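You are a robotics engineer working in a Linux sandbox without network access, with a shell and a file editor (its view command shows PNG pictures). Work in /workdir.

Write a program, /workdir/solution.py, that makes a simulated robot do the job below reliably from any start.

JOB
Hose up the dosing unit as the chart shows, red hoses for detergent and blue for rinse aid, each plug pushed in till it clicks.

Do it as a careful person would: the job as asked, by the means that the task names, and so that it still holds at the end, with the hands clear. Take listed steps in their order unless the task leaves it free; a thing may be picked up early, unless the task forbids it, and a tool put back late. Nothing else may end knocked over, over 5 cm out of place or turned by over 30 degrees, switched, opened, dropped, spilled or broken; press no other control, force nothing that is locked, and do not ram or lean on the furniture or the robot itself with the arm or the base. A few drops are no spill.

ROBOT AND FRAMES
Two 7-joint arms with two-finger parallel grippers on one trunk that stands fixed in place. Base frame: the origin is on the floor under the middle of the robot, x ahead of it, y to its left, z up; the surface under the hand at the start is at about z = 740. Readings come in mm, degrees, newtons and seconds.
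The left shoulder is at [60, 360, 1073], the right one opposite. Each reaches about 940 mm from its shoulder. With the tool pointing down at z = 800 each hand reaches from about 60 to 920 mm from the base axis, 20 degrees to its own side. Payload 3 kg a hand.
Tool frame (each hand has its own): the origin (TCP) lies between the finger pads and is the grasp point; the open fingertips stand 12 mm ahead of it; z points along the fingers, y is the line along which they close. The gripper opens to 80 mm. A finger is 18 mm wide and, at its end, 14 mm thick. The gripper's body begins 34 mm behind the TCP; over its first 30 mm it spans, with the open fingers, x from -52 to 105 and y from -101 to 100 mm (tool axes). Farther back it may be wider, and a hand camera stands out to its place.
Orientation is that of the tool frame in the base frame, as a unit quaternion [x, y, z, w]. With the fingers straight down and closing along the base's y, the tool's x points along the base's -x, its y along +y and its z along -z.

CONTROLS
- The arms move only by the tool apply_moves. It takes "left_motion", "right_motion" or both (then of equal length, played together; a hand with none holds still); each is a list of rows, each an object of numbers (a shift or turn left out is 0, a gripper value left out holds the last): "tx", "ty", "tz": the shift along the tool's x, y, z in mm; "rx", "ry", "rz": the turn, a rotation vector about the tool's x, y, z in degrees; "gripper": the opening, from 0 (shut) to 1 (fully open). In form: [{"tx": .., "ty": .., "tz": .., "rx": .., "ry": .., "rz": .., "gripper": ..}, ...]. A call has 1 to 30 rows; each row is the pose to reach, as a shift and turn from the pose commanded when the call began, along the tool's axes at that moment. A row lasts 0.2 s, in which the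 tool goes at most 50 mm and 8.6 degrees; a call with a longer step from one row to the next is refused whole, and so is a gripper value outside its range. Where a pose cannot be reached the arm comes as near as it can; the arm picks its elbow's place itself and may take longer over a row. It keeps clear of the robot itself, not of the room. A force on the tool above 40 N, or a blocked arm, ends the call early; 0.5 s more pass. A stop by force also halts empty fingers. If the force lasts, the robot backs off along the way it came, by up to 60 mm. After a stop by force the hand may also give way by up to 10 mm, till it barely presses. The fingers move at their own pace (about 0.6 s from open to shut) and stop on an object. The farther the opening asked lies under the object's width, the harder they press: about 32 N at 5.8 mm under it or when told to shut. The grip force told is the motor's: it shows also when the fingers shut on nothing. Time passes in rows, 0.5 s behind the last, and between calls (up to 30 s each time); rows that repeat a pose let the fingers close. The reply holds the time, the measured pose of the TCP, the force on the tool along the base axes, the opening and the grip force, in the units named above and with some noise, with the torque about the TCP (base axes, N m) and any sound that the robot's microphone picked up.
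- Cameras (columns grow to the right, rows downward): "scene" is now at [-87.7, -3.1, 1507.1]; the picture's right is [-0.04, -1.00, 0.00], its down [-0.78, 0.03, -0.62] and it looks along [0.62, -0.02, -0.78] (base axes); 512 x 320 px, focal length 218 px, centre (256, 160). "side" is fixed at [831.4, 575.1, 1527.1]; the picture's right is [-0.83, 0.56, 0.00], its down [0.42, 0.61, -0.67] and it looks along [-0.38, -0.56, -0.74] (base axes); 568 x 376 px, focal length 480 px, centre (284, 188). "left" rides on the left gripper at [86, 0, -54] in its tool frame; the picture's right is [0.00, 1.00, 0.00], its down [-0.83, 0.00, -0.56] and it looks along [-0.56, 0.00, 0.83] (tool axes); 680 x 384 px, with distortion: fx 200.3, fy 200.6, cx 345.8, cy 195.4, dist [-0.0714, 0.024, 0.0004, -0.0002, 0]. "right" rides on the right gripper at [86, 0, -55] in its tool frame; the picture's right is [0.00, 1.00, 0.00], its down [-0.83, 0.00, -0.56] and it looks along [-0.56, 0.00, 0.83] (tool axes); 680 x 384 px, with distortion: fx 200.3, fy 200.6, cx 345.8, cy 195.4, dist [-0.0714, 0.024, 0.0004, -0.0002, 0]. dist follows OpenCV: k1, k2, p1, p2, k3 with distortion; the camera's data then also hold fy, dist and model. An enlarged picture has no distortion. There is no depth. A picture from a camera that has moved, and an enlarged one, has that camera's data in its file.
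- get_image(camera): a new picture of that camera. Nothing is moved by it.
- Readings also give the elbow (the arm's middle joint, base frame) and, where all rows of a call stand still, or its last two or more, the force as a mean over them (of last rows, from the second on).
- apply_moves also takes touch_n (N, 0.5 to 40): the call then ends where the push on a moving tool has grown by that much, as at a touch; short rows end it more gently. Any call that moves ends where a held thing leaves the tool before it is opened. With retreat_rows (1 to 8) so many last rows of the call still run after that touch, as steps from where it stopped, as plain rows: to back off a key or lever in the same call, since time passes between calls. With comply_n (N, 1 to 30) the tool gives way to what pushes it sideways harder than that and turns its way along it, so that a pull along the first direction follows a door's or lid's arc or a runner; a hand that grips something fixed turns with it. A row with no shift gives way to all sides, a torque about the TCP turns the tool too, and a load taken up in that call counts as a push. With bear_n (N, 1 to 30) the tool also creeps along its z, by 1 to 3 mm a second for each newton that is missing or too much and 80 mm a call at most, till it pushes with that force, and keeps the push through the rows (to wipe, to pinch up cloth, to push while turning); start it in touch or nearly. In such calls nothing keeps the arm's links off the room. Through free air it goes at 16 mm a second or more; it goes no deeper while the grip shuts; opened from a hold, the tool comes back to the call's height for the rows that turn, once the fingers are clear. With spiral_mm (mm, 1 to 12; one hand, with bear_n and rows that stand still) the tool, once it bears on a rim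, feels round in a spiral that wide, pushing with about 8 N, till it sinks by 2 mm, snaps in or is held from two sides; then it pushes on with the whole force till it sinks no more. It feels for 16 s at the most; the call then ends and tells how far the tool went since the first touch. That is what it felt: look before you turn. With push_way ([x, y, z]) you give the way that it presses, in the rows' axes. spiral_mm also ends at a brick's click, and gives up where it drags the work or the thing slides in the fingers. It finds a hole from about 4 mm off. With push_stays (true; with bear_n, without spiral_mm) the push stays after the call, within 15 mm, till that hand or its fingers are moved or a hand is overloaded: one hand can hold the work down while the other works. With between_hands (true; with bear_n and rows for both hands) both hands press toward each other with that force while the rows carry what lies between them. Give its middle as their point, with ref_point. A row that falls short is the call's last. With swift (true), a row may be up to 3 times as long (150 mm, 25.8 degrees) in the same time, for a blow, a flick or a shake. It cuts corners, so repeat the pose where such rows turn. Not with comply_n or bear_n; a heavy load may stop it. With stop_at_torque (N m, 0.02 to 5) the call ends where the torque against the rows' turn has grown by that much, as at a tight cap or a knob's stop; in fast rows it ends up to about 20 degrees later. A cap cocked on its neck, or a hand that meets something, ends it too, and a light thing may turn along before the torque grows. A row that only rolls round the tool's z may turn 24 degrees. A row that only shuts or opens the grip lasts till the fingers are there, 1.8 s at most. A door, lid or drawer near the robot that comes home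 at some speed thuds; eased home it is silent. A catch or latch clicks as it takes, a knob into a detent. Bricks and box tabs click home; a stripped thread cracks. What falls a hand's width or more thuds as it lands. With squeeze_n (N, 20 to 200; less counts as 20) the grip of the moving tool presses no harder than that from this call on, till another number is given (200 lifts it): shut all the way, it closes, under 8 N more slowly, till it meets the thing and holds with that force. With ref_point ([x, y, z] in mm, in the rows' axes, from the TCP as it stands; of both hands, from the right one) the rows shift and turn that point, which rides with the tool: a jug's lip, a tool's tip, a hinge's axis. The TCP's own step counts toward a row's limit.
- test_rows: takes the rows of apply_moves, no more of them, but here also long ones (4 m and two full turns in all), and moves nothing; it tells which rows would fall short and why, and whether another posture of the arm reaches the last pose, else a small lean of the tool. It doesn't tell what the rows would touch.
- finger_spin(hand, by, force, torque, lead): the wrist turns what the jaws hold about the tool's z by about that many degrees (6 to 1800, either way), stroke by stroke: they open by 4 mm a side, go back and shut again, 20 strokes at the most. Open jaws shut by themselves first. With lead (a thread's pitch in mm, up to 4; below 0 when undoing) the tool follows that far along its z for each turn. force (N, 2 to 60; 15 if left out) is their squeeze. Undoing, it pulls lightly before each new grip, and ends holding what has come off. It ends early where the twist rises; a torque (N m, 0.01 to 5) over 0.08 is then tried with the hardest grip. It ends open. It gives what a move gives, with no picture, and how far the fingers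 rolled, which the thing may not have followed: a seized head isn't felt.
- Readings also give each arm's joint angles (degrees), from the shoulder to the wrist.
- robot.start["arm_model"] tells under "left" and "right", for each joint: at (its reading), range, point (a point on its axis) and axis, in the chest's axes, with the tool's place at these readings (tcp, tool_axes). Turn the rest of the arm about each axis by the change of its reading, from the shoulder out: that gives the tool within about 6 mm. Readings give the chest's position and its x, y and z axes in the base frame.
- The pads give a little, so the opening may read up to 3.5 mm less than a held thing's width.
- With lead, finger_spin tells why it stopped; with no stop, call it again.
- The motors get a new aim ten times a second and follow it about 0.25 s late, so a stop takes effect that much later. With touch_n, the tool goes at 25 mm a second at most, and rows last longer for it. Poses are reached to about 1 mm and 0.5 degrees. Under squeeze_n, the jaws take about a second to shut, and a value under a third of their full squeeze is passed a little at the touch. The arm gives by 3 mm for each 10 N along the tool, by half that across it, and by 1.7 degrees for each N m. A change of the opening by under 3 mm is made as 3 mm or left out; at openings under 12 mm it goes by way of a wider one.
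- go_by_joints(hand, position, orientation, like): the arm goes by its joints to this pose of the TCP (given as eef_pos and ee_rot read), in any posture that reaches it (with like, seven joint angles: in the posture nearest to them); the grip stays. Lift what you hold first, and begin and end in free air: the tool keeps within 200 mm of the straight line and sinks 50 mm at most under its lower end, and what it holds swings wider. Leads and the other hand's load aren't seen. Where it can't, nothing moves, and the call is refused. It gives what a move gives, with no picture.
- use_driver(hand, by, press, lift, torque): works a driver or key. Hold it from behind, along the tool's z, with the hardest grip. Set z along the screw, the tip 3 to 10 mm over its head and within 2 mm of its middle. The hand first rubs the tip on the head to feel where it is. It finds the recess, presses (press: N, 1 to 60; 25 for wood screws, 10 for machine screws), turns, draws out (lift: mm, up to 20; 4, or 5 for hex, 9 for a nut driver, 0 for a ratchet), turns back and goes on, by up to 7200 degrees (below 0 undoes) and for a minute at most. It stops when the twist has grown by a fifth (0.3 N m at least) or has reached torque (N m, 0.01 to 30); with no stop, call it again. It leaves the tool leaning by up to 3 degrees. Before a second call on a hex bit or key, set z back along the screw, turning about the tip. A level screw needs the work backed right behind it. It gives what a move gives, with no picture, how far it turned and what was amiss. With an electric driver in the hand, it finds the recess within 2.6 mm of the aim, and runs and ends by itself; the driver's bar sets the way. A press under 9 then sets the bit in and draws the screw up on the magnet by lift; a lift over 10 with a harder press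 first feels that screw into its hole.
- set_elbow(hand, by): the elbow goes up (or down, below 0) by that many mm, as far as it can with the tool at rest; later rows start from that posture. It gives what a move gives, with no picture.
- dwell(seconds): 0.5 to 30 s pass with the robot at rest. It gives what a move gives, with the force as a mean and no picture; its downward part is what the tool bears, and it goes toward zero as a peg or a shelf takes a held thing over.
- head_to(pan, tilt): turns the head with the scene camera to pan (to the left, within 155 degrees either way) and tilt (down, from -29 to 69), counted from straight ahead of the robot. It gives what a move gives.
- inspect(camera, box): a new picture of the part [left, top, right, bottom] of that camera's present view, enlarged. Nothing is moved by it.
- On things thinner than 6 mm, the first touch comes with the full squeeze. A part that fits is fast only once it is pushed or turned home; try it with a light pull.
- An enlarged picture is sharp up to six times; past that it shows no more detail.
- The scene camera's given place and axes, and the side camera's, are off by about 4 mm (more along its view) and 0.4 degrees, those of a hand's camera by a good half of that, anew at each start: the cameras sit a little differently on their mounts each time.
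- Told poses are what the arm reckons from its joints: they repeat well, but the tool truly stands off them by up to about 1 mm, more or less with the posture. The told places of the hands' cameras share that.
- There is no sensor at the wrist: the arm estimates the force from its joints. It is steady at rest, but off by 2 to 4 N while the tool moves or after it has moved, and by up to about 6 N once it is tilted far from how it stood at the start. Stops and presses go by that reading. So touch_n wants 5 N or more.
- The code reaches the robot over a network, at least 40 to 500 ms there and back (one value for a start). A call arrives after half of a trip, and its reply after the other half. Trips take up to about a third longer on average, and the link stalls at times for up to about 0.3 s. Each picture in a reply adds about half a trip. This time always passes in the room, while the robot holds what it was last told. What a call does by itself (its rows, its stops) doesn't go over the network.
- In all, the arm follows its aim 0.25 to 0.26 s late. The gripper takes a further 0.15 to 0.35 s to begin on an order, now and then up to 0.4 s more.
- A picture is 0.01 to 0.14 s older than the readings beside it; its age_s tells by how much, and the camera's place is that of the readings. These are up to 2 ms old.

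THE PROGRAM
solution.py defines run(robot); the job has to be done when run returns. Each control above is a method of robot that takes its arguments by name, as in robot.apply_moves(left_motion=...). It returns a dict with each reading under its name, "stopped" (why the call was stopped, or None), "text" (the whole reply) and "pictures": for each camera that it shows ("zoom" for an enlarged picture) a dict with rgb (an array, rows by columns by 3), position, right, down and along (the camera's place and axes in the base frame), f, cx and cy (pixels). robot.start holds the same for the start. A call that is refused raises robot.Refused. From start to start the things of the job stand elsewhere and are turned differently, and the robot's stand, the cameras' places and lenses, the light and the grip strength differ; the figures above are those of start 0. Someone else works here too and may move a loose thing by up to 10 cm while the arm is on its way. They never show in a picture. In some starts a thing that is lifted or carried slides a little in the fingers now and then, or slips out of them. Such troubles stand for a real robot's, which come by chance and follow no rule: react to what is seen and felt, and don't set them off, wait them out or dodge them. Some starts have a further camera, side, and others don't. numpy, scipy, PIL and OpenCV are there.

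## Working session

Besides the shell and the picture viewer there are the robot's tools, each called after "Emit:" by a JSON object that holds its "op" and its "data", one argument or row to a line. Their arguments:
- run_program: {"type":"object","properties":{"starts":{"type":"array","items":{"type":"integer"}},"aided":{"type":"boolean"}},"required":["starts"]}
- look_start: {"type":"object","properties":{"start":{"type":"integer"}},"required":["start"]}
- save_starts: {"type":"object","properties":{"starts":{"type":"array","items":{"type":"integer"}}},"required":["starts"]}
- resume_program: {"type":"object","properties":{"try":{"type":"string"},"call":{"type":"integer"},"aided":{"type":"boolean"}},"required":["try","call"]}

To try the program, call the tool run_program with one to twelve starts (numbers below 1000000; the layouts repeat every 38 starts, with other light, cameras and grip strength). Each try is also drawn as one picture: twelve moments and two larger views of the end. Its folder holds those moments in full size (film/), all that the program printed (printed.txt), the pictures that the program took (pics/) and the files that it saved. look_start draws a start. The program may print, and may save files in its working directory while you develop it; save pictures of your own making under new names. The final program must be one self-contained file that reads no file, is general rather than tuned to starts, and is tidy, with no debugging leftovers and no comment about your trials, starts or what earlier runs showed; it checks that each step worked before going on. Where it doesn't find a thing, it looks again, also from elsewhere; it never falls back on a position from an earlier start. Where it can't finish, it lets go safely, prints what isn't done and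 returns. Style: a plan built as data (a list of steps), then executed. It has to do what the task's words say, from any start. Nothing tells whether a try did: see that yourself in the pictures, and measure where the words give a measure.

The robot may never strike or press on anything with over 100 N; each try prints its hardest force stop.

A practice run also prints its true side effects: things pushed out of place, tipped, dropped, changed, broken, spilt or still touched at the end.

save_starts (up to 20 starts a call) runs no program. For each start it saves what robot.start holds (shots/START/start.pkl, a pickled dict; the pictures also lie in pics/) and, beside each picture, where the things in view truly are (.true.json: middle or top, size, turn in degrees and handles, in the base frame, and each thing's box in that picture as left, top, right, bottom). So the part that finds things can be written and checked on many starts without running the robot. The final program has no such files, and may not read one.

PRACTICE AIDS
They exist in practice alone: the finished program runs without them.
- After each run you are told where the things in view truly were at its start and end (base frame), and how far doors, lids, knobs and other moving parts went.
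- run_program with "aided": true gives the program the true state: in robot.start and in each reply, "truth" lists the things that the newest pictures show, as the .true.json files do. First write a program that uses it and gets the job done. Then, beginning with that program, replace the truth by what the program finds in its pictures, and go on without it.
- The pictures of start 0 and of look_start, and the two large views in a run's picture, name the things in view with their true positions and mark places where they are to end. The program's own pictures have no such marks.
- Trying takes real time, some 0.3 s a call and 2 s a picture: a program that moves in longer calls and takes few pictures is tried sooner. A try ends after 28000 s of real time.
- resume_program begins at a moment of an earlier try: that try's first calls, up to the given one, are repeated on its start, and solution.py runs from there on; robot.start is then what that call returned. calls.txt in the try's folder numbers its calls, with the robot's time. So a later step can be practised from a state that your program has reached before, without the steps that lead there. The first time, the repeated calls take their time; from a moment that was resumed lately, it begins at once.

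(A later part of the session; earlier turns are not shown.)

View /workdir/view/a.png

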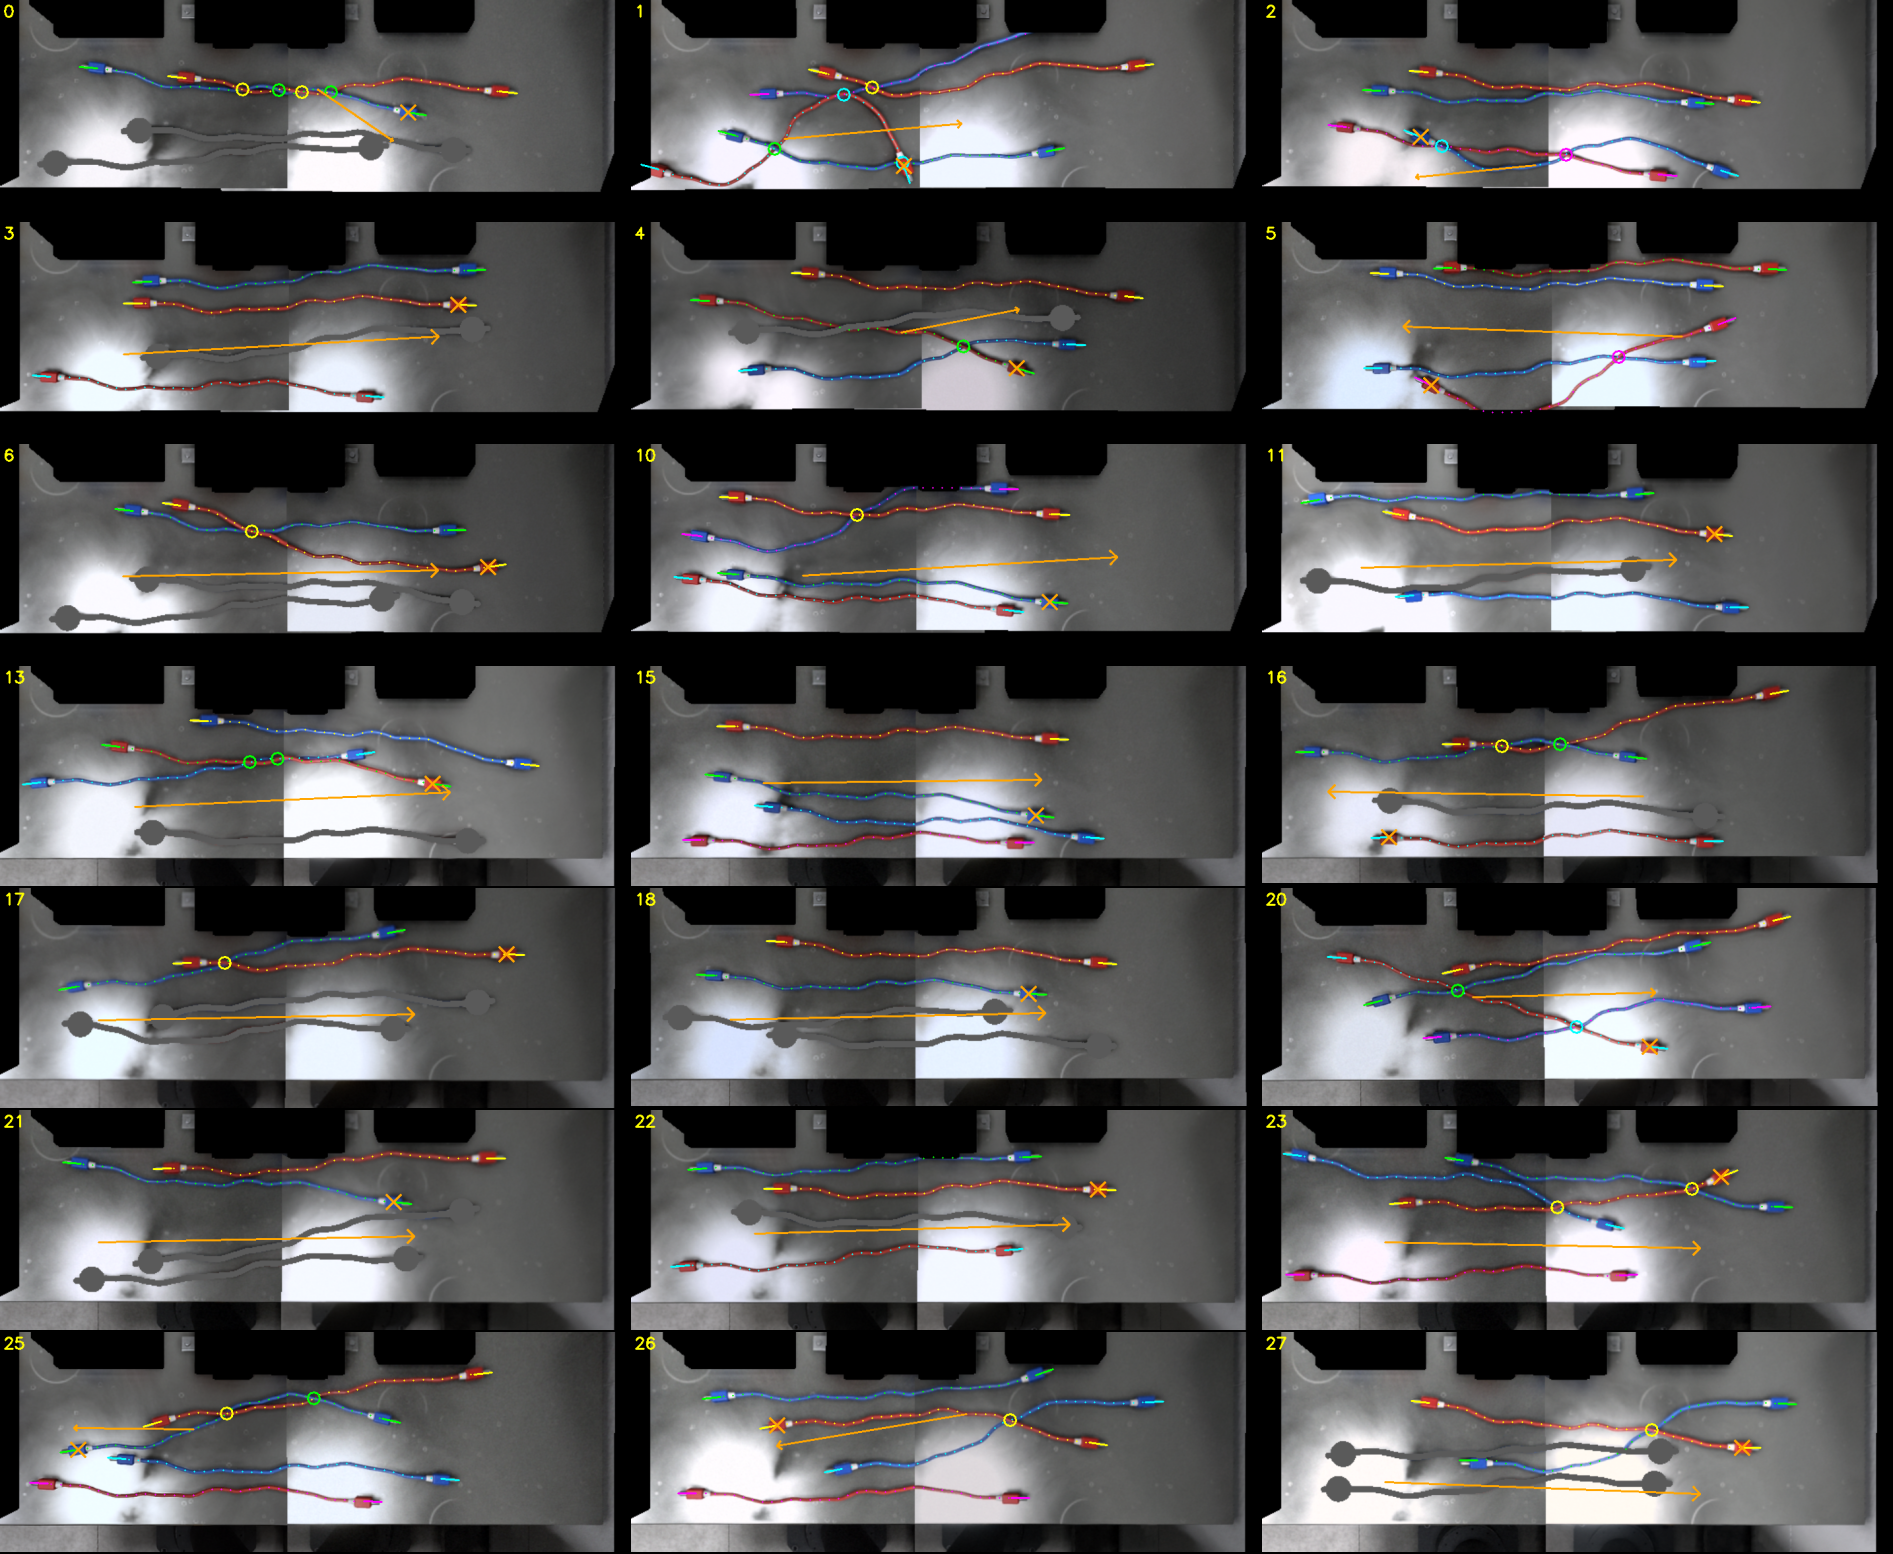

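```bash
cd /workdir && wc -l src/* dev/*.py && cat src/10_arm.py src/20_see.py
```

```text
   96 src/10_arm.py
   53 src/20_see.py
  123 src/30_unit.py
  206 src/40_hose.py
   77 src/45_grasp.py
  121 src/47_table.py
  132 src/50_rig.py
  295 src/60_job.py
   35 dev/base.py
   97 dev/e1.py
   14 dev/e2.py
   21 dev/geo.py
   48 dev/hook.py
   10 dev/k1.py
   33 dev/kin.py
    7 dev/lib.py
   20 dev/m2.py
    5 dev/mj.py
    7 dev/mont.py
   16 dev/ortho.py
   25 dev/p1.py
   16 dev/pm.py
   47 dev/scan.py
   12 dev/show.py
   43 dev/stats.py
   21 dev/t1.py
   24 dev/t2.py
   13 dev/t3.py
   14 dev/tr.py
   11 dev/v1.py
   11 dev/v2.py
   12 dev/v3.py
   21 dev/v4.py
    6 dev/v5.py
   15 dev/x1.py
    5 dev/x2.py
 1712 total
import collections
import functools
import itertools
import math

import cv2
import numpy as np
from scipy import ndimage
from scipy.optimize import least_squares
from scipy.spatial import cKDTree
from scipy.spatial.transform import Rotation

HANDS = ("left", "right")
SIDE = {"left": 1, "right": -1}
OTHER = {"left": "right", "right": "left"}
TABLE = 740.0


def vec(*values):
    return np.array(values, float)


X, Y, Z = np.eye(3)


def unit(v):
    return v / np.linalg.norm(v)


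def heading(degrees):
    return vec(math.cos(math.radians(degrees)), math.sin(math.radians(degrees)), 0)


def turn(axis, degrees):
    return Rotation.from_rotvec(unit(axis) * degrees, degrees=True).as_matrix()


def grip_frame(tip, up, slant):
    """Tool axes on a plug that points along `tip`; the fingers lean towards the tip by `slant`."""
    up = unit(up - tip * (up @ tip))
    s, c = math.sin(math.radians(slant)), math.cos(math.radians(slant))
    z, x = tip * s - up * c, tip * c + up * s
    return np.column_stack([x, np.cross(z, x), z])


DOWN = grip_frame(-X, Z, 0)


class Arm:
    """Kinematics of one arm, for many postures at once."""

    def __init__(self, start, hand):
        model = start["arm_model"][hand]
        chest, axes = np.array(start["chest position"]), np.array(start["chest axes"])
        self.home = np.array(model["at"], float)
        self.low, self.high = np.array(model["range"], float).T
        self.points = np.array(model["point"]) @ axes + chest
        self.axes = np.array([unit(a) for a in np.array(model["axis"]) @ axes])
        self.tcp = np.array(model["tcp"]) @ axes + chest
        self.tool = (np.array(model["tool_axes"]) @ axes).T
        self.skew = np.array([np.cross(a, -np.eye(3)) for a in self.axes])

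    def forward(self, q):
        """TCP, tool axes, joint points and joint axes for each row of q."""
        angle = np.radians(np.atleast_2d(q) - self.home)
        rot, shift = np.tile(np.eye(3), (len(angle), 1, 1)), np.zeros((len(angle), 3))
        points, axes = [], []
        for i, k in enumerate(self.skew):
            a = angle[:, i, None, None]
            points.append(rot @ self.points[i] + shift)
            axes.append(rot @ self.axes[i])
            rot = rot @ (np.eye(3) + np.sin(a) * k + (1 - np.cos(a)) * (k @ k))
            shift = points[-1] - rot @ self.points[i]
        return rot @ self.tcp + shift, rot @ self.tool, np.stack(points, 1), np.stack(axes, 1)

    def jacobian(self, q):
        tcp, rot, points, axes = self.forward(q)
        return tcp, rot, np.concatenate([np.cross(axes, tcp[:, None] - points) / 300, axes], 2).transpose(0, 2, 1)

    def inverse(self, place, rot, seeds, rounds=40):
        """Postures near the seeds that reach the pose (rot None: the place alone), and which of them do."""
        q = np.array(seeds, float).reshape(-1, 7)
        for _ in range(rounds):
            tcp, now, jac = self.jacobian(q)
            error = (place - tcp) / 300
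            if rot is None:
                jac = jac[:, :3]
            else:
                error = np.hstack([error, Rotation.from_matrix(rot @ now.transpose(0, 2, 1)).as_rotvec()])
            damped = jac @ jac.transpose(0, 2, 1) + 1e-3 * np.eye(error.shape[1])
            step = (jac.transpose(0, 2, 1) @ np.linalg.solve(damped, error[..., None]))[..., 0]
            step *= 0.5 / np.maximum(0.5, np.abs(step).max(1, keepdims=True))
            q = np.clip(q + np.degrees(step), self.low + 4, self.high - 4)
        return q, np.abs(error).max(1) < 2e-3


class View:
    """An enlarged picture from a hand camera, white-balanced, with that camera's pose."""

    def __init__(self, picture, hand, tool):
        self.hand, self.tool = hand, tool
        self.told = np.array(picture["position"], float), np.array([picture[k] for k in ("right", "down", "along")])
        self.place, self.axes = self.told
        self.focal, self.centre = picture["f"], vec(picture["cx"], picture["cy"])
        self.rgb = picture["rgb"].astype(np.float32)
        grey = self.rgb[::3, ::3].reshape(-1, 3)
        top = grey.max(1)
        grey = grey[(np.ptp(grey, axis=1) < 0.3 * top) & (top > 40) & (top < 240)]
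        if len(grey) > 200:
            self.rgb /= np.median(grey / grey.mean(1, keepdims=True), axis=0)

    def correct(self, mount):
        """Applies the camera's mounting error: a shift (mm) and a turn (degrees) in tool axes."""
        self.place = self.told[0] + self.tool @ mount[:3]
        self.axes = self.told[1] @ Rotation.from_rotvec(self.tool @ mount[3:], degrees=True).as_matrix().T
        return self

    def pixel(self, points):
        local = (points - self.place) @ self.axes.T
        return local[..., :2] / np.maximum(local[..., 2:], 1) * self.focal + self.centre

    def ground(self, pixel, z):
        """The point at height z that a pixel shows."""
        ray = np.append((pixel - self.centre) / self.focal, 1) @ self.axes
        return self.place + ray * (z - self.place[2]) / ray[2]

    def sample(self, grid):
        """The colours seen at a grid of points, and which of the points are in the picture."""
        uv = self.pixel(grid).astype(np.float32)
        inside = ((uv >= 0) & (uv <= vec(*self.rgb.shape[1::-1]) - 1)).all(-1)
        return cv2.remap(self.rgb, uv, None, cv2.INTER_LINEAR, borderMode=cv2.BORDER_REPLICATE), inside


def excess(rgb, colour):
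    """By how much red, or blue, outweighs the other colours in each pixel."""
    r, g, b = np.moveaxis(rgb, -1, 0)
    return r - np.maximum(g, b) if colour == "red" else b - np.maximum(r, (r + g) / 2)


def tint(rgb, colour):
    """How surely each pixel is red, or blue, from 0 to 1."""
    return np.clip((excess(rgb, colour) / (rgb.max(-1) + 20) - 0.15) / 0.25, 0, 1)


def level_grid(low, high, z, step):
    x, y = np.meshgrid(np.arange(low[0], high[0], step), np.arange(low[1], high[1], step), indexing="ij")
    return np.stack([x, y, np.full_like(x, z)], -1)
```

```bash
cd /workdir && cat src/30_unit.py src/40_hose.py
```

```text
# The dosing unit's parts. Each has the height of its sockets, their places along its row (to the left), and
# its solid boxes as (x from, x to, y from, y to, top) about the middle of that row.
PARTS = {
    "pump": dict(z=825, sockets={"detergent IN": 90, "detergent OUT": 34, "rinse IN": -34, "rinse OUT": -90},
                 boxes=[(-48, 45, -122, 122, 825), (-57, -40, 33, 93, 815), (-57, -40, -93, -33, 815)]),
    "cans": dict(z=862.5, sockets={"rinse CAN": 40, "detergent CAN": -40},
                 boxes=[(-34, 33, -78, 78, 845), (-24, 12, -58, 58, 863), (-41, 43, -87, 87, 760)]),
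    "block": dict(z=785, sockets={"BOILER": 48, "TANK": -48},
                  boxes=[(-40, 27, -74, 74, 785), (-10, 10, -10, 10, 811), (-6, 6, -6, 6, 823)]),
}
# What stands around the unit, about the pump's middle: the parts tray, the strip with the chart, the side wall.
WALL = -580
SURROUNDINGS = [(-275, 100, 422, 700, 825), (85, 200, -350, 450, 1070), (-500, 200, WALL - 100, WALL, 1500)]


def ring_mean(image, inner, outer, step):
    reach = int(outer / step) + 2
    radius = np.hypot(*np.mgrid[-reach:reach + 1, -reach:reach + 1]) * step
    kernel = np.clip(np.minimum(radius - inner, outer - radius) / step + 0.5, 0, 1).astype(np.float32)
    return cv2.filter2D(image, -1, kernel / kernel.sum(), borderType=cv2.BORDER_REPLICATE)


def socket_response(rgb, part, name, step):
    """How much each point of a top view looks like the middle of that empty socket; 1 at best."""
    light = rgb.max(-1)
    if part == "block":
        ring = ring_mean(light, 7.5, 13, step)
        return (2 * ring - ring_mean(light, -1, 7.5, step) - ring_mean(light, 13, 17, step)) / (ring + 20)
    colour = tint(rgb, "red" if name.startswith("detergent") else "blue")
    if part == "cans":
        ring = ring_mean(light, 5, 9, step)
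        return 1.5 * ring_mean(colour, 5, 9, step) * (ring - ring_mean(light, -1, 5, step)) / (ring + 20)
    return ring_mean(colour, 7.5, 12.5, step) - ring_mean(colour, -1, 7.5, step) / 2 - ring_mean(colour, 12.5, 17, step) / 2


class Unit:
    """Where the parts of the dosing unit stand (the middle of each socket row, its turn), and which sockets are plugged."""

    def __init__(self, poses):
        self.poses, self.plugged = poses, set()

    def socket(self, name):
        part = next(p for p in PARTS if name in PARTS[p]["sockets"])
        middle, angle = self.poses[part]
        return middle + PARTS[part]["sockets"][name] * heading(angle + 90)

    def at(self, x, y, z):
        """The point at height z that lies x behind and y to the left of the pump's middle."""
        middle, angle = self.poses["pump"]
        return vec(middle[0], middle[1], z) + x * heading(angle) + y * heading(angle + 90)

    def solids(self):
        """The corners of every box that the hands must keep off, the four upper ones first."""
        for part, (middle, angle) in self.poses.items():
            plugs = [(-12, 12, y - 12, y + 12, middle[2] + 90) for name, y in PARTS[part]["sockets"].items() if name in self.plugged]
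            for x0, x1, y0, y1, top in PARTS[part]["boxes"] + plugs + (SURROUNDINGS if part == "pump" else []):
                yield np.array([vec(middle[0], middle[1], z) + x * heading(angle) + y * heading(angle + 90)
                                for z in (top, TABLE) for x, y in ((x0, y0), (x0, y1), (x1, y1), (x1, y0))])


def find_unit(views):
    """A first place for each part, from the pattern of its sockets; None if a part is not seen."""
    step, poses = 1.5, {}
    low, high, angles = vec(350, -600), vec(850, 600), np.arange(-12, 12.1, 1.5)
    for part, shape in PARTS.items():
        grid = level_grid(low, high, shape["z"], step)
        seen = [view.sample(grid) for view in views]
        maps = {name: np.max([socket_response(rgb, part, name, step) * inside for rgb, inside in seen], 0)
                for name in shape["sockets"]}
        best = (0.3, None, None)
        for angle in angles:
            score = np.mean([ndimage.shift(ndimage.maximum_filter(maps[name], 3), -along * heading(angle + 90)[:2] / step, order=0)
                             for name, along in shape["sockets"].items()], 0)
            if score.max() > best[0]:
                best = (score.max(), grid.reshape(-1, 3)[score.argmax()], angle)
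        if best[1] is None:
            return None
        poses[part] = best[1:]
        if part == "pump":
            low, high, angles = best[1] - vec(70, 500, 0), best[1] + vec(70, 500, 0), [best[2]]
    return Unit(poses)


def spot_socket(view, part, name, near):
    """The pixel at which a view shows an empty socket close to the given point, or None."""
    step = 0.4
    grid = level_grid(near - 28, near + 28, near[2], step)
    rgb, inside = view.sample(grid)
    if not inside[25:-25, 25:-25].all():
        return None
    response = socket_response(rgb, part, name, step)[42:-42, 42:-42]
    if response.max() < 0.5:
        return None
    peak = np.maximum(response - 0.93 * response.max(), 0)
    return view.pixel((grid[42:-42, 42:-42] * peak[..., None]).sum((0, 1)) / peak.sum())


def calibrate(views, unit_guess):
    """Fits the parts' places and both cameras' mounting errors to all sightings of the sockets."""
    sightings = [(view, part, name, pixel) for view in views for part in PARTS for name in PARTS[part]["sockets"]
                 if (pixel := spot_socket(view, part, name, unit_guess.socket(name))) is not None]
    if any(sum(s[1] == part for s in sightings) < 2 for part in PARTS):
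        return None

    def unpack(x):
        moves = x[12:].reshape(-1, 4)
        poses = {part: (unit_guess.poses[part][0] + move[:3], unit_guess.poses["pump"][1] + move[3])
                 for part, move in zip(PARTS, moves)}
        return Unit(poses), dict(zip(HANDS, x[:12].reshape(2, 6))), moves

    def misfit(x):
        fitted, mounts, moves = unpack(x)
        for view in views:
            view.correct(mounts[view.hand])
        errors = [(view.ground(pixel, fitted.socket(name)[2]) - fitted.socket(name))[:2] / 0.4
                  for view, _, name, pixel in sightings]
        priors = [mount / vec(2, 2, 2, 0.25, 0.25, 0.25) for mount in mounts.values()]
        return np.concatenate(errors + priors + [moves[:, 2] / 0.7, moves[:, 3] - moves[0, 3]])

    fit = least_squares(misfit, np.zeros(12 + 4 * len(PARTS)), loss="soft_l1", f_scale=2)
    return unpack(fit.x)[:2]


COLOURS = ("red", "blue")
HOSE_LENGTH = 480
PLUG_Z, HOSE_Z = TABLE + 8.5, TABLE + 3
COLLAR_END, NOSE_END = 24, 26
STRIDE = 8


class Plug:
    """A plug that lies on the table: the middle of its body, and the way its nose points."""

    def __init__(self, colour, x, y, angle):
        self.colour, self.centre, self.angle = colour, vec(x, y, PLUG_Z), angle
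        self.tip, self.across = heading(angle), heading(angle + 90)

    def outline(self, points, eye):
        """Signed distance of points from the body's outline as it is seen from `eye`."""
        ray = (self.centre - eye) / (self.centre[2] - eye[2])
        offset = points - self.centre
        offset = (offset - offset[..., 2:] * ray)[..., :2]
        edges = np.array([21 * self.tip[:2], 12 * self.across[:2], 12 * ray[:2] + 1e-6])
        normals = edges[:, ::-1] * (1, -1) / np.linalg.norm(edges, axis=1, keepdims=True)
        return (np.abs(offset @ normals.T) - np.abs(normals @ edges.T).sum(1) / 2).max(-1) - 2.5


class Hose:
    """A traced hose: its plugs that were found, and its line from the first of them, in even strides."""

    def __init__(self, plugs, path):
        self.colour, self.plugs = plugs[0].colour, plugs
        points = np.vstack([plugs[0].centre, path] + [plug.centre for plug in plugs[1:]])
        self.line = resample(points * (1, 1, 0) + (0, 0, HOSE_Z), STRIDE)
        noses = [(plug.centre + NOSE_END * plug.tip) * (1, 1, 0) + (0, 0, HOSE_Z) for plug in plugs]
        self.whole = np.vstack([noses[0], self.line] + noses[1:])

    def ends(self):
        return zip(self.plugs, (self.line, self.line[::-1]))


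class Scene:
    """A top view of the table made from hand-camera pictures, with the plugs that lie on it."""

    def __init__(self, views, dosing, low, high, step):
        self.views, self.dosing, self.step = views, dosing, step
        self.grid = level_grid(low, high, TABLE + 4, step)
        self.rgb = np.zeros(self.grid.shape, np.float32)
        nearest = np.full(self.grid.shape[:2], np.inf)
        for view in views:
            rgb, inside = view.sample(self.grid)
            distance = np.where(inside & ~self.hidden_from(view), np.linalg.norm(self.grid - view.place, axis=2), np.inf)
            self.rgb[distance < nearest] = rgb[distance < nearest]
            nearest = np.minimum(nearest, distance)
        self.unseen = np.isinf(nearest)
        self.fixed = np.full(self.unseen.shape, TABLE, np.float32)
        for corners in sorted(dosing.solids(), key=lambda corners: corners[0, 2]):
            self.fill(self.fixed, corners, corners[0, 2] + 4)
        self.fixed = ndimage.maximum_filter(self.fixed, 2 * round(4 / step) + 1)
        self.tints = {colour: tint(self.rgb, colour) for colour in COLOURS}
        self.plugs = [plug for colour in COLOURS for plug in self.find_plugs(colour)]

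    def cell(self, points):
        return (points[..., :2] - self.grid[0, 0, :2]) / self.step

    def read(self, image, points, order=1):
        return ndimage.map_coordinates(image, np.moveaxis(self.cell(points), -1, 0), order=order, mode="nearest")

    def fill(self, image, points, value):
        outline = cv2.convexHull(np.round(self.cell(points)[:, ::-1]).astype(np.int32))
        return cv2.fillConvexPoly(image, outline, value)

    def hidden_from(self, view):
        mask = np.zeros(self.grid.shape[:2], np.uint8)
        for corners in self.dosing.solids():
            rays = corners - view.place
            depth = np.maximum(-rays[:, 2:], 20)
            self.fill(mask, view.place + rays * (view.place[2] - TABLE - 4) / depth, 1)
        return ndimage.binary_dilation(mask, iterations=round(1.5 / self.step))

    def nearest_view(self, point):
        return min(self.views, key=lambda view: np.linalg.norm(view.place - point))

    def find_plugs(self, colour):
        mask = ndimage.binary_closing(self.tints[colour] > 0.5)
        depth = ndimage.gaussian_filter(ndimage.distance_transform_edt(mask) * self.step, 2 / self.step)
        peaks = (depth == ndimage.maximum_filter(depth, round(12 / self.step))) & (depth > 5)
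        plugs = []
        for score, plug in sorted((self.fit_plug(colour, p) for p in self.grid[peaks][:40]), key=lambda f: -f[0]):
            if score > 0.62 and all(np.linalg.norm(plug.centre - other.centre) > 14 for other in plugs):
                plugs.append(plug)
        return plugs

    def fit_plug(self, colour, near):
        """The plug that best explains the coloured patch at a point, and how well, from 0 to 1."""
        view = self.nearest_view(near)
        grid = level_grid(near - 44, near + 44, PLUG_Z, max(0.7, self.step * 0.7))
        rgb = view.sample(grid)[0]
        shade, light = tint(rgb, colour), rgb.min(-1)

        def patch(plug, image, along, across):
            points = plug.centre + np.reshape(along, (-1, 1, 1)) * plug.tip + np.reshape(across, (-1, 1)) * plug.across
            return ndimage.map_coordinates(image, np.moveaxis((points - grid[0, 0])[..., :2], -1, 0) / (grid[1, 0, 0] - grid[0, 0, 0]), order=1)

        def likeness(plug):
            body = patch(plug, shade, [-10, -5, 0, 5, 10], [-6, 0, 6]).mean()
            collar = 1 - patch(plug, shade, [-21, -19], [-2, 2]).mean()
            white = np.clip(patch(plug, light, [-21, -19], [-2, 2]).mean() / (patch(plug, light, [-5, 5], [-5, 5]).mean() + 15) - 1, 0, 1)
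            hose = patch(plug, shade, [-29, -33, -37], [-3, 0, 3]).max(1).mean()
            nose = 1 - patch(plug, shade, [19, 22, 25], [0]).mean()
            return body * (0.35 * collar + 0.2 * white + 0.3 * hose + 0.15 * nose)

        def misfit(x):
            return np.clip(0.5 - Plug(colour, *x).outline(grid[window], view.place) / 3, 0, 1) - shade[window]

        start = view.ground(view.pixel(near), PLUG_Z)
        window = np.linalg.norm(grid - start, axis=2) < 24
        angle = max(range(0, 360, 10), key=lambda a: likeness(Plug(colour, start[0], start[1], a)))
        fit = least_squares(misfit, [start[0], start[1], angle], x_scale=[1, 1, 5], max_nfev=15)
        plug = Plug(colour, *fit.x)
        return likeness(plug), plug

    def trace(self, plug):
        """Follows the hose from a plug by beam search: the possible paths, and their scores, step by step."""
        own = ndimage.gaussian_filter(self.tints[plug.colour], 2 / self.step)
        other = np.maximum(sum(self.tints.values()) - self.tints[plug.colour], self.unseen)
        evidence = np.maximum(np.minimum(own, 0.9), 0.4 * other)
        paths = (plug.centre - COLLAR_END * plug.tip)[None, None] * (1, 1, 0) + (0, 0, HOSE_Z)
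        angles, scores, stages = np.radians([plug.angle + 180]), np.zeros(1), []
        bends = np.radians(np.arange(-21, 22, 7))
        for _ in range(round((HOSE_LENGTH + 30) / STRIDE)):
            parent = np.repeat(np.arange(len(paths)), len(bends))
            angles = (angles[:, None] + bends).ravel()
            stride = STRIDE * np.column_stack([np.cos(angles), np.sin(angles), 0 * angles])
            ends = paths[parent, -1] + stride
            scores = (scores[:, None] - 2.0 * bends ** 2).ravel() + (self.read(evidence, ends) + self.read(evidence, ends - stride / 2)) / 2
            order = np.argsort(-scores)
            cells = np.column_stack([ends[:, :2] / 3, angles / 0.2]).round().astype(np.int64) @ (10 ** 8, 10 ** 4, 1)
            keep = order[np.sort(np.unique(cells[order], return_index=True)[1])[:500]]
            paths = np.concatenate([paths[parent[keep]], ends[keep, None]], 1)
            angles, scores = angles[keep], scores[keep]
            stages.append((paths, scores))
        return stages

    def find_hoses(self):
        """Pairs up the plugs by tracing; a plug whose other end is not seen gives a hose with one plug."""
        traces = {plug: self.trace(plug) for plug in self.plugs}
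        links = []
        for plug, stages in traces.items():
            for mate in self.plugs:
                if mate is not plug and mate.colour == plug.colour:
                    for paths, scores in stages[-8:]:
                        miss = np.linalg.norm((paths[:, -1] - mate.centre + COLLAR_END * mate.tip)[:, :2], axis=1)
                        along = (paths[:, -1] - paths[:, -2]) @ mate.tip / STRIDE
                        steps = paths.shape[1] - 1
                        merit = scores / steps - np.maximum(miss - 4, 0) / 40 - (1 - along) / 2 - abs(STRIDE * steps - HOSE_LENGTH) / 200
                        links.append((merit.max(), plug, mate, paths[merit.argmax()]))
        hoses, free = [], list(self.plugs)
        for merit, plug, mate, path in sorted(links, key=lambda link: -link[0]):
            if merit > 0.45 and plug in free and mate in free:
                hoses.append(Hose([plug, mate], path))
                free = [p for p in free if p not in (plug, mate)]
        for plug in free:
            path = traces[plug][-5][0][0]
            seen = np.cumsum(self.read(self.tints[plug.colour], path) - 0.5)
            hoses.append(Hose([plug], path[:max(2, seen.argmax() + 1)]))
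        return hoses

    def dimming(self, hose, point):
        """How much of its colour a hose loses about a point, as it does where it passes under another."""
        line = resample(hose.whole, 1)
        across = np.cross(Z, np.gradient(line, axis=0))
        strength = ndimage.gaussian_filter(excess(self.rgb, hose.colour), 0.5 / self.step)
        strength = np.max([self.read(strength, line + k * across) for k in (-1.5, 0, 1.5)], 0)
        distance = np.linalg.norm((line - point)[:, :2], axis=1)
        bare = np.any([abs(np.linalg.norm((line - plug.centre)[:, :2], axis=1) - 19) < 9 for plug in hose.plugs], 0)
        loss = np.where(bare, 0.35, 1 - strength / max(np.median(strength[~bare & (distance < 40)]), 1))
        return loss[distance < 14].max()

    def relief(self, without):
        """The height of the hoses and plugs on the table, leaving out a plug or a whole hose."""
        lying = np.maximum(*self.tints.values()) > 0.5
        gone = without.plugs if isinstance(without, Hose) else [without]
        for plug in gone:
            lying[lying] = plug.outline(self.grid[lying], self.nearest_view(plug.centre).place) > 1.5 + self.step
        if isinstance(without, Hose):
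            lying[lying] = cKDTree(resample(without.line, 2)[:, :2]).query(self.grid[lying][:, :2])[0] > 5.5
        heights = np.where(ndimage.binary_opening(lying), TABLE + 6, TABLE).astype(np.float32)
        for plug in self.plugs:
            if plug not in gone:
                for half_length, half_width, top in ((NOSE_END, 5, 14), (13, 9, 17)):
                    corners = [plug.centre + a * half_length * plug.tip + b * half_width * plug.across for a in (1, -1) for b in (1, -1)]
                    self.fill(heights, np.array(corners), TABLE + top)
        return np.maximum(heights, self.fixed)


def meetings(one, other):
    """The points at which two hoses cross or lie on each other."""
    line = resample(one.whole, 1)
    distance = cKDTree(resample(other.whole, 1)[:, :2]).query(line[:, :2])[0]
    stretches, count = ndimage.label(distance < 2.5)
    return [line[index] for index, in ndimage.minimum_position(distance, stretches, range(1, count + 1))] if count else []


def resample(path, spacing):
    run = np.append(0, np.cumsum(np.linalg.norm(np.diff(path, axis=0), axis=1)))
    return np.column_stack([np.interp(np.arange(0, run[-1] + 1e-6, spacing), run, axis) for axis in path.T])
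```

```bash
cd /workdir && cat src/45_grasp.py src/47_table.py
```

```text
# The mounting grasp: the fingers lean along the plug, so that the hand stays in front of the unit when the nose
# points down. The TCP lies behind the plug's middle and above its axis.
SLANT, BEHIND, ABOVE = 43, 10, 8
PLUG_WIDTH, HOSE_WIDTH = 17, 6


@functools.cache
def box_points(low, high, spacing):
    points = np.stack(np.meshgrid(*[np.linspace(a, b, math.ceil((b - a) / spacing) + 1) for a, b in zip(low, high)]), -1).reshape(-1, 3)
    return points[((points == low) | (points == high)).any(1)]


@functools.cache
def hand_points(opening):
    """Points on the fingers, knuckles, palm, camera and wrist, in tool axes."""
    half = opening / 2
    return np.vstack([box_points((-9, -half - 14, -10), (9, half + 14, 12), 2), box_points((-11, -half - 35, -37), (11, half + 35, -22), 6)]
                     + [box_points(*box, 9) for box in (((-20, -95, -46), (20, 95, -37)), ((-25, -101, -104), (25, 101, -46)),
                                                        ((-52, -14, -82), (-28, 14, -41)), ((72, -14, -82), (108, 14, -45)),
                                                        ((-55, -55, -210), (55, 55, -104)))])


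class Touchdown:
    """A pose of a hand on the table, at a hose or plug of some colour and width that lies at `target`."""

    def fits(self, scene, relief):
        """Whether the hand can come down without touching anything else."""
        points = hand_points(self.opening) @ self.rot.T + self.place
        return (points[:, 2] > scene.read(relief, points, order=0)).all()


class Grasp(Touchdown):
    """A way to take a plug or a hose; `tip` points to the hose's end, and its plug lies `beyond` the target."""

    leeway = 2

    def __init__(self, colour, target, tip, width, slant=0, roll=0, facing=1, behind=0, rise=0, beyond=0):
        self.colour, self.width, self.beyond, self.style = colour, width, beyond, (slant, roll, facing, behind, rise, beyond)
        self.target, self.tip, self.opening = target, tip, width + 12
        self.rot = turn(tip, roll) @ grip_frame(facing * tip, Z, facing * slant)
        lowest = 12 * self.rot[2, 2] - 9 * abs(self.rot[2, 0]) - (self.opening / 2 + 14) * abs(self.rot[2, 1])
        height = TABLE + rise + (1.5 if width == PLUG_WIDTH else 0.7) - lowest
        self.place = target - behind * tip + (height - target[2]) * (turn(tip, roll) @ Z) / math.cos(math.radians(roll))

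    def moved(self, target, tip):
        return Grasp(self.colour, vec(target[0], target[1], self.target[2]), tip, self.width, *self.style)


class Rake(Touchdown):
    """A way to set the shut fingers down behind a hose that lies too close to the unit to be taken."""

    width, opening, leeway = HOSE_WIDTH, 0, 6

    def __init__(self, colour, target, tip, lean):
        self.colour, self.target, self.tip, self.lean = colour, target, tip, lean
        self.rot = turn(Y, -lean) @ DOWN
        self.place = vec(target[0] + 4, target[1], TABLE + 1) - self.rot @ vec(9, 0, 12)

    def moved(self, target, tip):
        return Rake(self.colour, target, tip, self.lean)


def mounting_grasp(plug):
    return Grasp(plug.colour, plug.centre, plug.tip, PLUG_WIDTH, SLANT, behind=BEHIND)


def carrying_grasps(plug, line):
    """The ways to take a hose at or near one of its plugs, as (cost, grasp), the surest first."""
    ways = []
    for slant, roll, facing, rise in itertools.product((0, 20, -20, 40), (0, 12, -12), (1, -1), (0, 6)):
        grasp = Grasp(plug.colour, plug.centre, plug.tip, PLUG_WIDTH, slant, roll, facing, rise=rise)
        if grasp.place[2] < PLUG_Z + 15:
            ways.append((abs(slant) / 400 + abs(roll) / 80 + (facing < 0) / 10 + rise / 30, grasp))
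    for i, slant, facing in itertools.product(range(6, min(len(line) - 2, 33)), (0, 20, -20), (1, -1)):
        grasp = Grasp(plug.colour, line[i], unit(line[i - 2] - line[i + 2]), HOSE_WIDTH, slant, 0, facing, beyond=STRIDE * i)
        ways.append((0.5 + max(0, i - 8) + i / 50 + abs(slant) / 400 + (facing < 0) / 10, grasp))
    return sorted(ways, key=lambda way: way[0])
SPAN = HOSE_LENGTH + 45
# Where each hand may lay its end of a hose that it lets down from hanging, to the left of the pump.
LANE_ENDS = {"left": (340, 360, 320), "right": (-290, -260, -320, -350)}

Crossing = collections.namedtuple("Crossing", "top under point")
Move = collections.namedtuple("Move", "cost hose hand grasp end pivot")


def crowding(plug, hoses):
    """How much these hoses are in the way of the fingers at a plug, from 0 to 1."""
    offset = np.vstack([hose.whole for hose in hoses] + [plug.centre + 99 * X]) - plug.centre
    distance = np.hypot(np.maximum(abs(offset @ plug.tip + BEHIND) - 17, 0), offset @ plug.across).min()
    return np.clip((42 - distance) / 12, 0, 1) + max(0, 70 - distance) / 400


def is_straight(hose):
    """Whether a hose lies stretched across the table, so that there is room for a hand at each end."""
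    if len(hose.plugs) < 2:
        return False
    left, right = sorted(hose.plugs, key=lambda plug: -plug.centre[1])
    return left.centre[1] - right.centre[1] > 480 and min(left.tip[1], -right.tip[1]) > 0.75


class Table:
    """The loose hoses and how they cross, and the moves that would bring one of them closer to being mounted."""

    def __init__(self, scene, hoses, crossings, shoulders):
        self.scene, self.hoses, self.crossings, self.shoulders = scene, hoses, crossings, shoulders
        self.at, self.roomy = scene.dosing.at, {}

    def stretch(self, hand, grasp):
        """How far the wrist stays from the shoulder at a grasp and just above it; the arm cannot fold much."""
        return np.linalg.norm(grasp.place + 50 * Z - 210 * grasp.rot[:, 2] - self.shoulders[hand])

    def has_room(self, plug):
        """Whether the unit and the arm allow the mounting grasp on a plug."""
        if plug not in self.roomy:
            grasp = mounting_grasp(plug)
            self.roomy[plug] = grasp.fits(self.scene, self.scene.fixed) and self.stretch("left" if plug.tip[1] > 0 else "right", grasp) > 315
        return self.roomy[plug]

    def is_ready(self, hose):
        return (is_straight(hose) and all(crossing.under is not hose for crossing in self.crossings)
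                and all(self.has_room(plug) and mounting_grasp(plug).fits(self.scene, self.scene.relief(plug)) for plug in hose.plugs))

    def disorder(self, hoses, crossings):
        """What stands between these hoses and their mounting; the hose that is closest to it counts most."""
        faults = []
        for hose in hoses:
            others = [other for other in hoses if other is not hose]
            faults.append(2 * sum(crossing.under is hose for crossing in crossings) + 3 * (2 - len(hose.plugs)) + (not is_straight(hose))
                          + sum(crowding(plug, others) + (not self.has_room(plug)) for plug in hose.plugs))
        return min(faults) + 0.3 * sum(faults)

    def outcome(self, hose, plug, line, spot, pivot, far=None):
        """The disorder once a hose runs straight from `spot` to line[pivot], or with no pivot to `far`."""
        anchor = far if pivot is None else line[pivot]
        way = unit((spot - anchor) * (1, 1, 0))
        angle = math.degrees(math.atan2(way[1], way[0]))
        plugs = [Plug(hose.colour, spot[0], spot[1], angle)]
        plugs += [Plug(hose.colour, far[0], far[1], angle + 180)] if pivot is None else [p for p in hose.plugs if p is not plug]
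        laid = Hose(plugs, anchor[None] if pivot is None else line[pivot:])
        crossings = []
        for top, under, point in self.crossings:
            if top is not hose or (pivot is not None and np.linalg.norm(line - point, axis=1).argmin() > pivot):
                crossings.append(Crossing(top, laid if under is hose else under, point))
        others, nearness = [other for other in self.hoses if other is not hose], 0
        for other in others:
            along, across = (other.whole - anchor) @ way, (other.whole - anchor) @ np.cross(Z, way)
            beside = (along > 0) & (along < (spot - anchor) @ way + NOSE_END)
            crossings += [Crossing(laid, other, point) for point in other.whole[1:][beside[1:] & (across[1:] * across[:-1] < 0)]]
            nearness += (beside & (abs(across) < 18)).sum() / 100
        return self.disorder(others + [laid], crossings) + nearness

    def shifts(self, hose, plug, line):
        """Places to which an end can be swung, as (disorder, spot, pivot); it lifts as far as nothing lies on it."""
        free = min([len(line) - 6] + [np.linalg.norm(line - point, axis=1).argmin() for _, under, point in self.crossings if under is hose]) - 3
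        for pivot in {min(free, most) for most in (60, 40, 25) if free >= 10}:
            length = STRIDE * pivot
            for x in range(-275, -124, 15):
                ahead = self.at(x, 0, 0)[0] - line[pivot, 0]
                if abs(ahead) < 0.65 * length:
                    spot = line[pivot] + vec(ahead, math.copysign(math.sqrt(length ** 2 - ahead ** 2), line[0, 1] - line[pivot, 1]), 0)
                    if np.linalg.norm(spot - line[0]) > 20 and -430 < (spot - self.at(0, 0, 0))[1] < 400:
                        yield self.outcome(hose, plug, line, spot, pivot) + max(0, -240 - x) / 150, spot, line[pivot]

    def lanes(self, hand, hose):
        """Lanes along which a hand can let a hanging hose down, as (disorder, spot, far end)."""
        for y, near, far in itertools.product(LANE_ENDS[hand], range(-250, -169, 20), (-200, -185, -215, -230)):
            spot, tail = self.at(near, y, HOSE_Z), self.at(far, y - SIDE[hand] * SPAN, HOSE_Z)
            bias = abs(near + 195) / 400 + abs(far + 200) / 150 + abs(y - LANE_ENDS[hand][0]) / 1000
            yield self.outcome(hose, None, None, spot, None, tail) + bias, spot, tail

    def placing(self, hand, grasp, spot, anchor, relief):
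        """The grasp as it is once its end of the hose lies at `spot`; None where the hand cannot put it so."""
        way = unit((spot - anchor) * (1, 1, 0))
        end = grasp.moved(spot - grasp.beyond * way, way)
        return end if end.fits(self.scene, np.where(relief < TABLE + 7, TABLE, relief)) and self.stretch(hand, end) > 330 else None

    def moves(self):
        """For each end that can be taken its best swing and its best lane, and the ways to rake each hose."""
        now = self.disorder(self.hoses, self.crossings)
        for hose in self.hoses:
            relief, covered = self.scene.relief(hose), any(crossing.under is hose for crossing in self.crossings)
            for plug, line in hose.ends():
                hand = "left" if 1.5 * line[0, 1] - 0.5 * line[len(line) // 2, 1] > self.at(0, 0, 0)[1] else "right"
                grasps = list(itertools.islice((way for way in carrying_grasps(plug, line)
                                                if self.stretch(hand, way[1]) > 330 and way[1].fits(self.scene, relief)), 6))
                for hanging in (False, True)[:bool(grasps) * (1 if covered else 2)]:
                    places = sorted(self.lanes(hand, hose) if hanging else self.shifts(hose, plug, line), key=lambda place: place[0])[:25]
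                    choices = [(value + cost + 0.5 * hanging, grasp, spot, anchor) for value, spot, anchor in places for cost, grasp in grasps
                               if np.linalg.norm(anchor - grasp.target) > 60]
                    for cost, grasp, spot, anchor in sorted(choices, key=lambda choice: choice[0]):
                        if end := self.placing(hand, grasp, spot, anchor, relief):
                            yield Move(cost, hose, hand, grasp, end, None if hanging else anchor)
                            break
            for i, lean in itertools.product(range(5, len(hose.line) - 5, 2), (15, 25)):
                rake = Rake(hose.colour, hose.line[i], unit(hose.line[i - 2] - hose.line[i + 2]), lean)
                if abs(rake.tip[1]) > 0.8 and rake.target[0] > self.at(-130, 0, 0)[0] and rake.fits(self.scene, relief):
                    hand = "right" if rake.target[1] > self.at(0, 0, 0)[1] else "left"
                    yield Move(now + 0.3 + abs(min(i, len(hose.line) - i) - 7) / 50 + lean / 250 + (rake.target[1] > self.at(0, 0, 0)[1]) / 5, hose, hand, rake, None, None)
```

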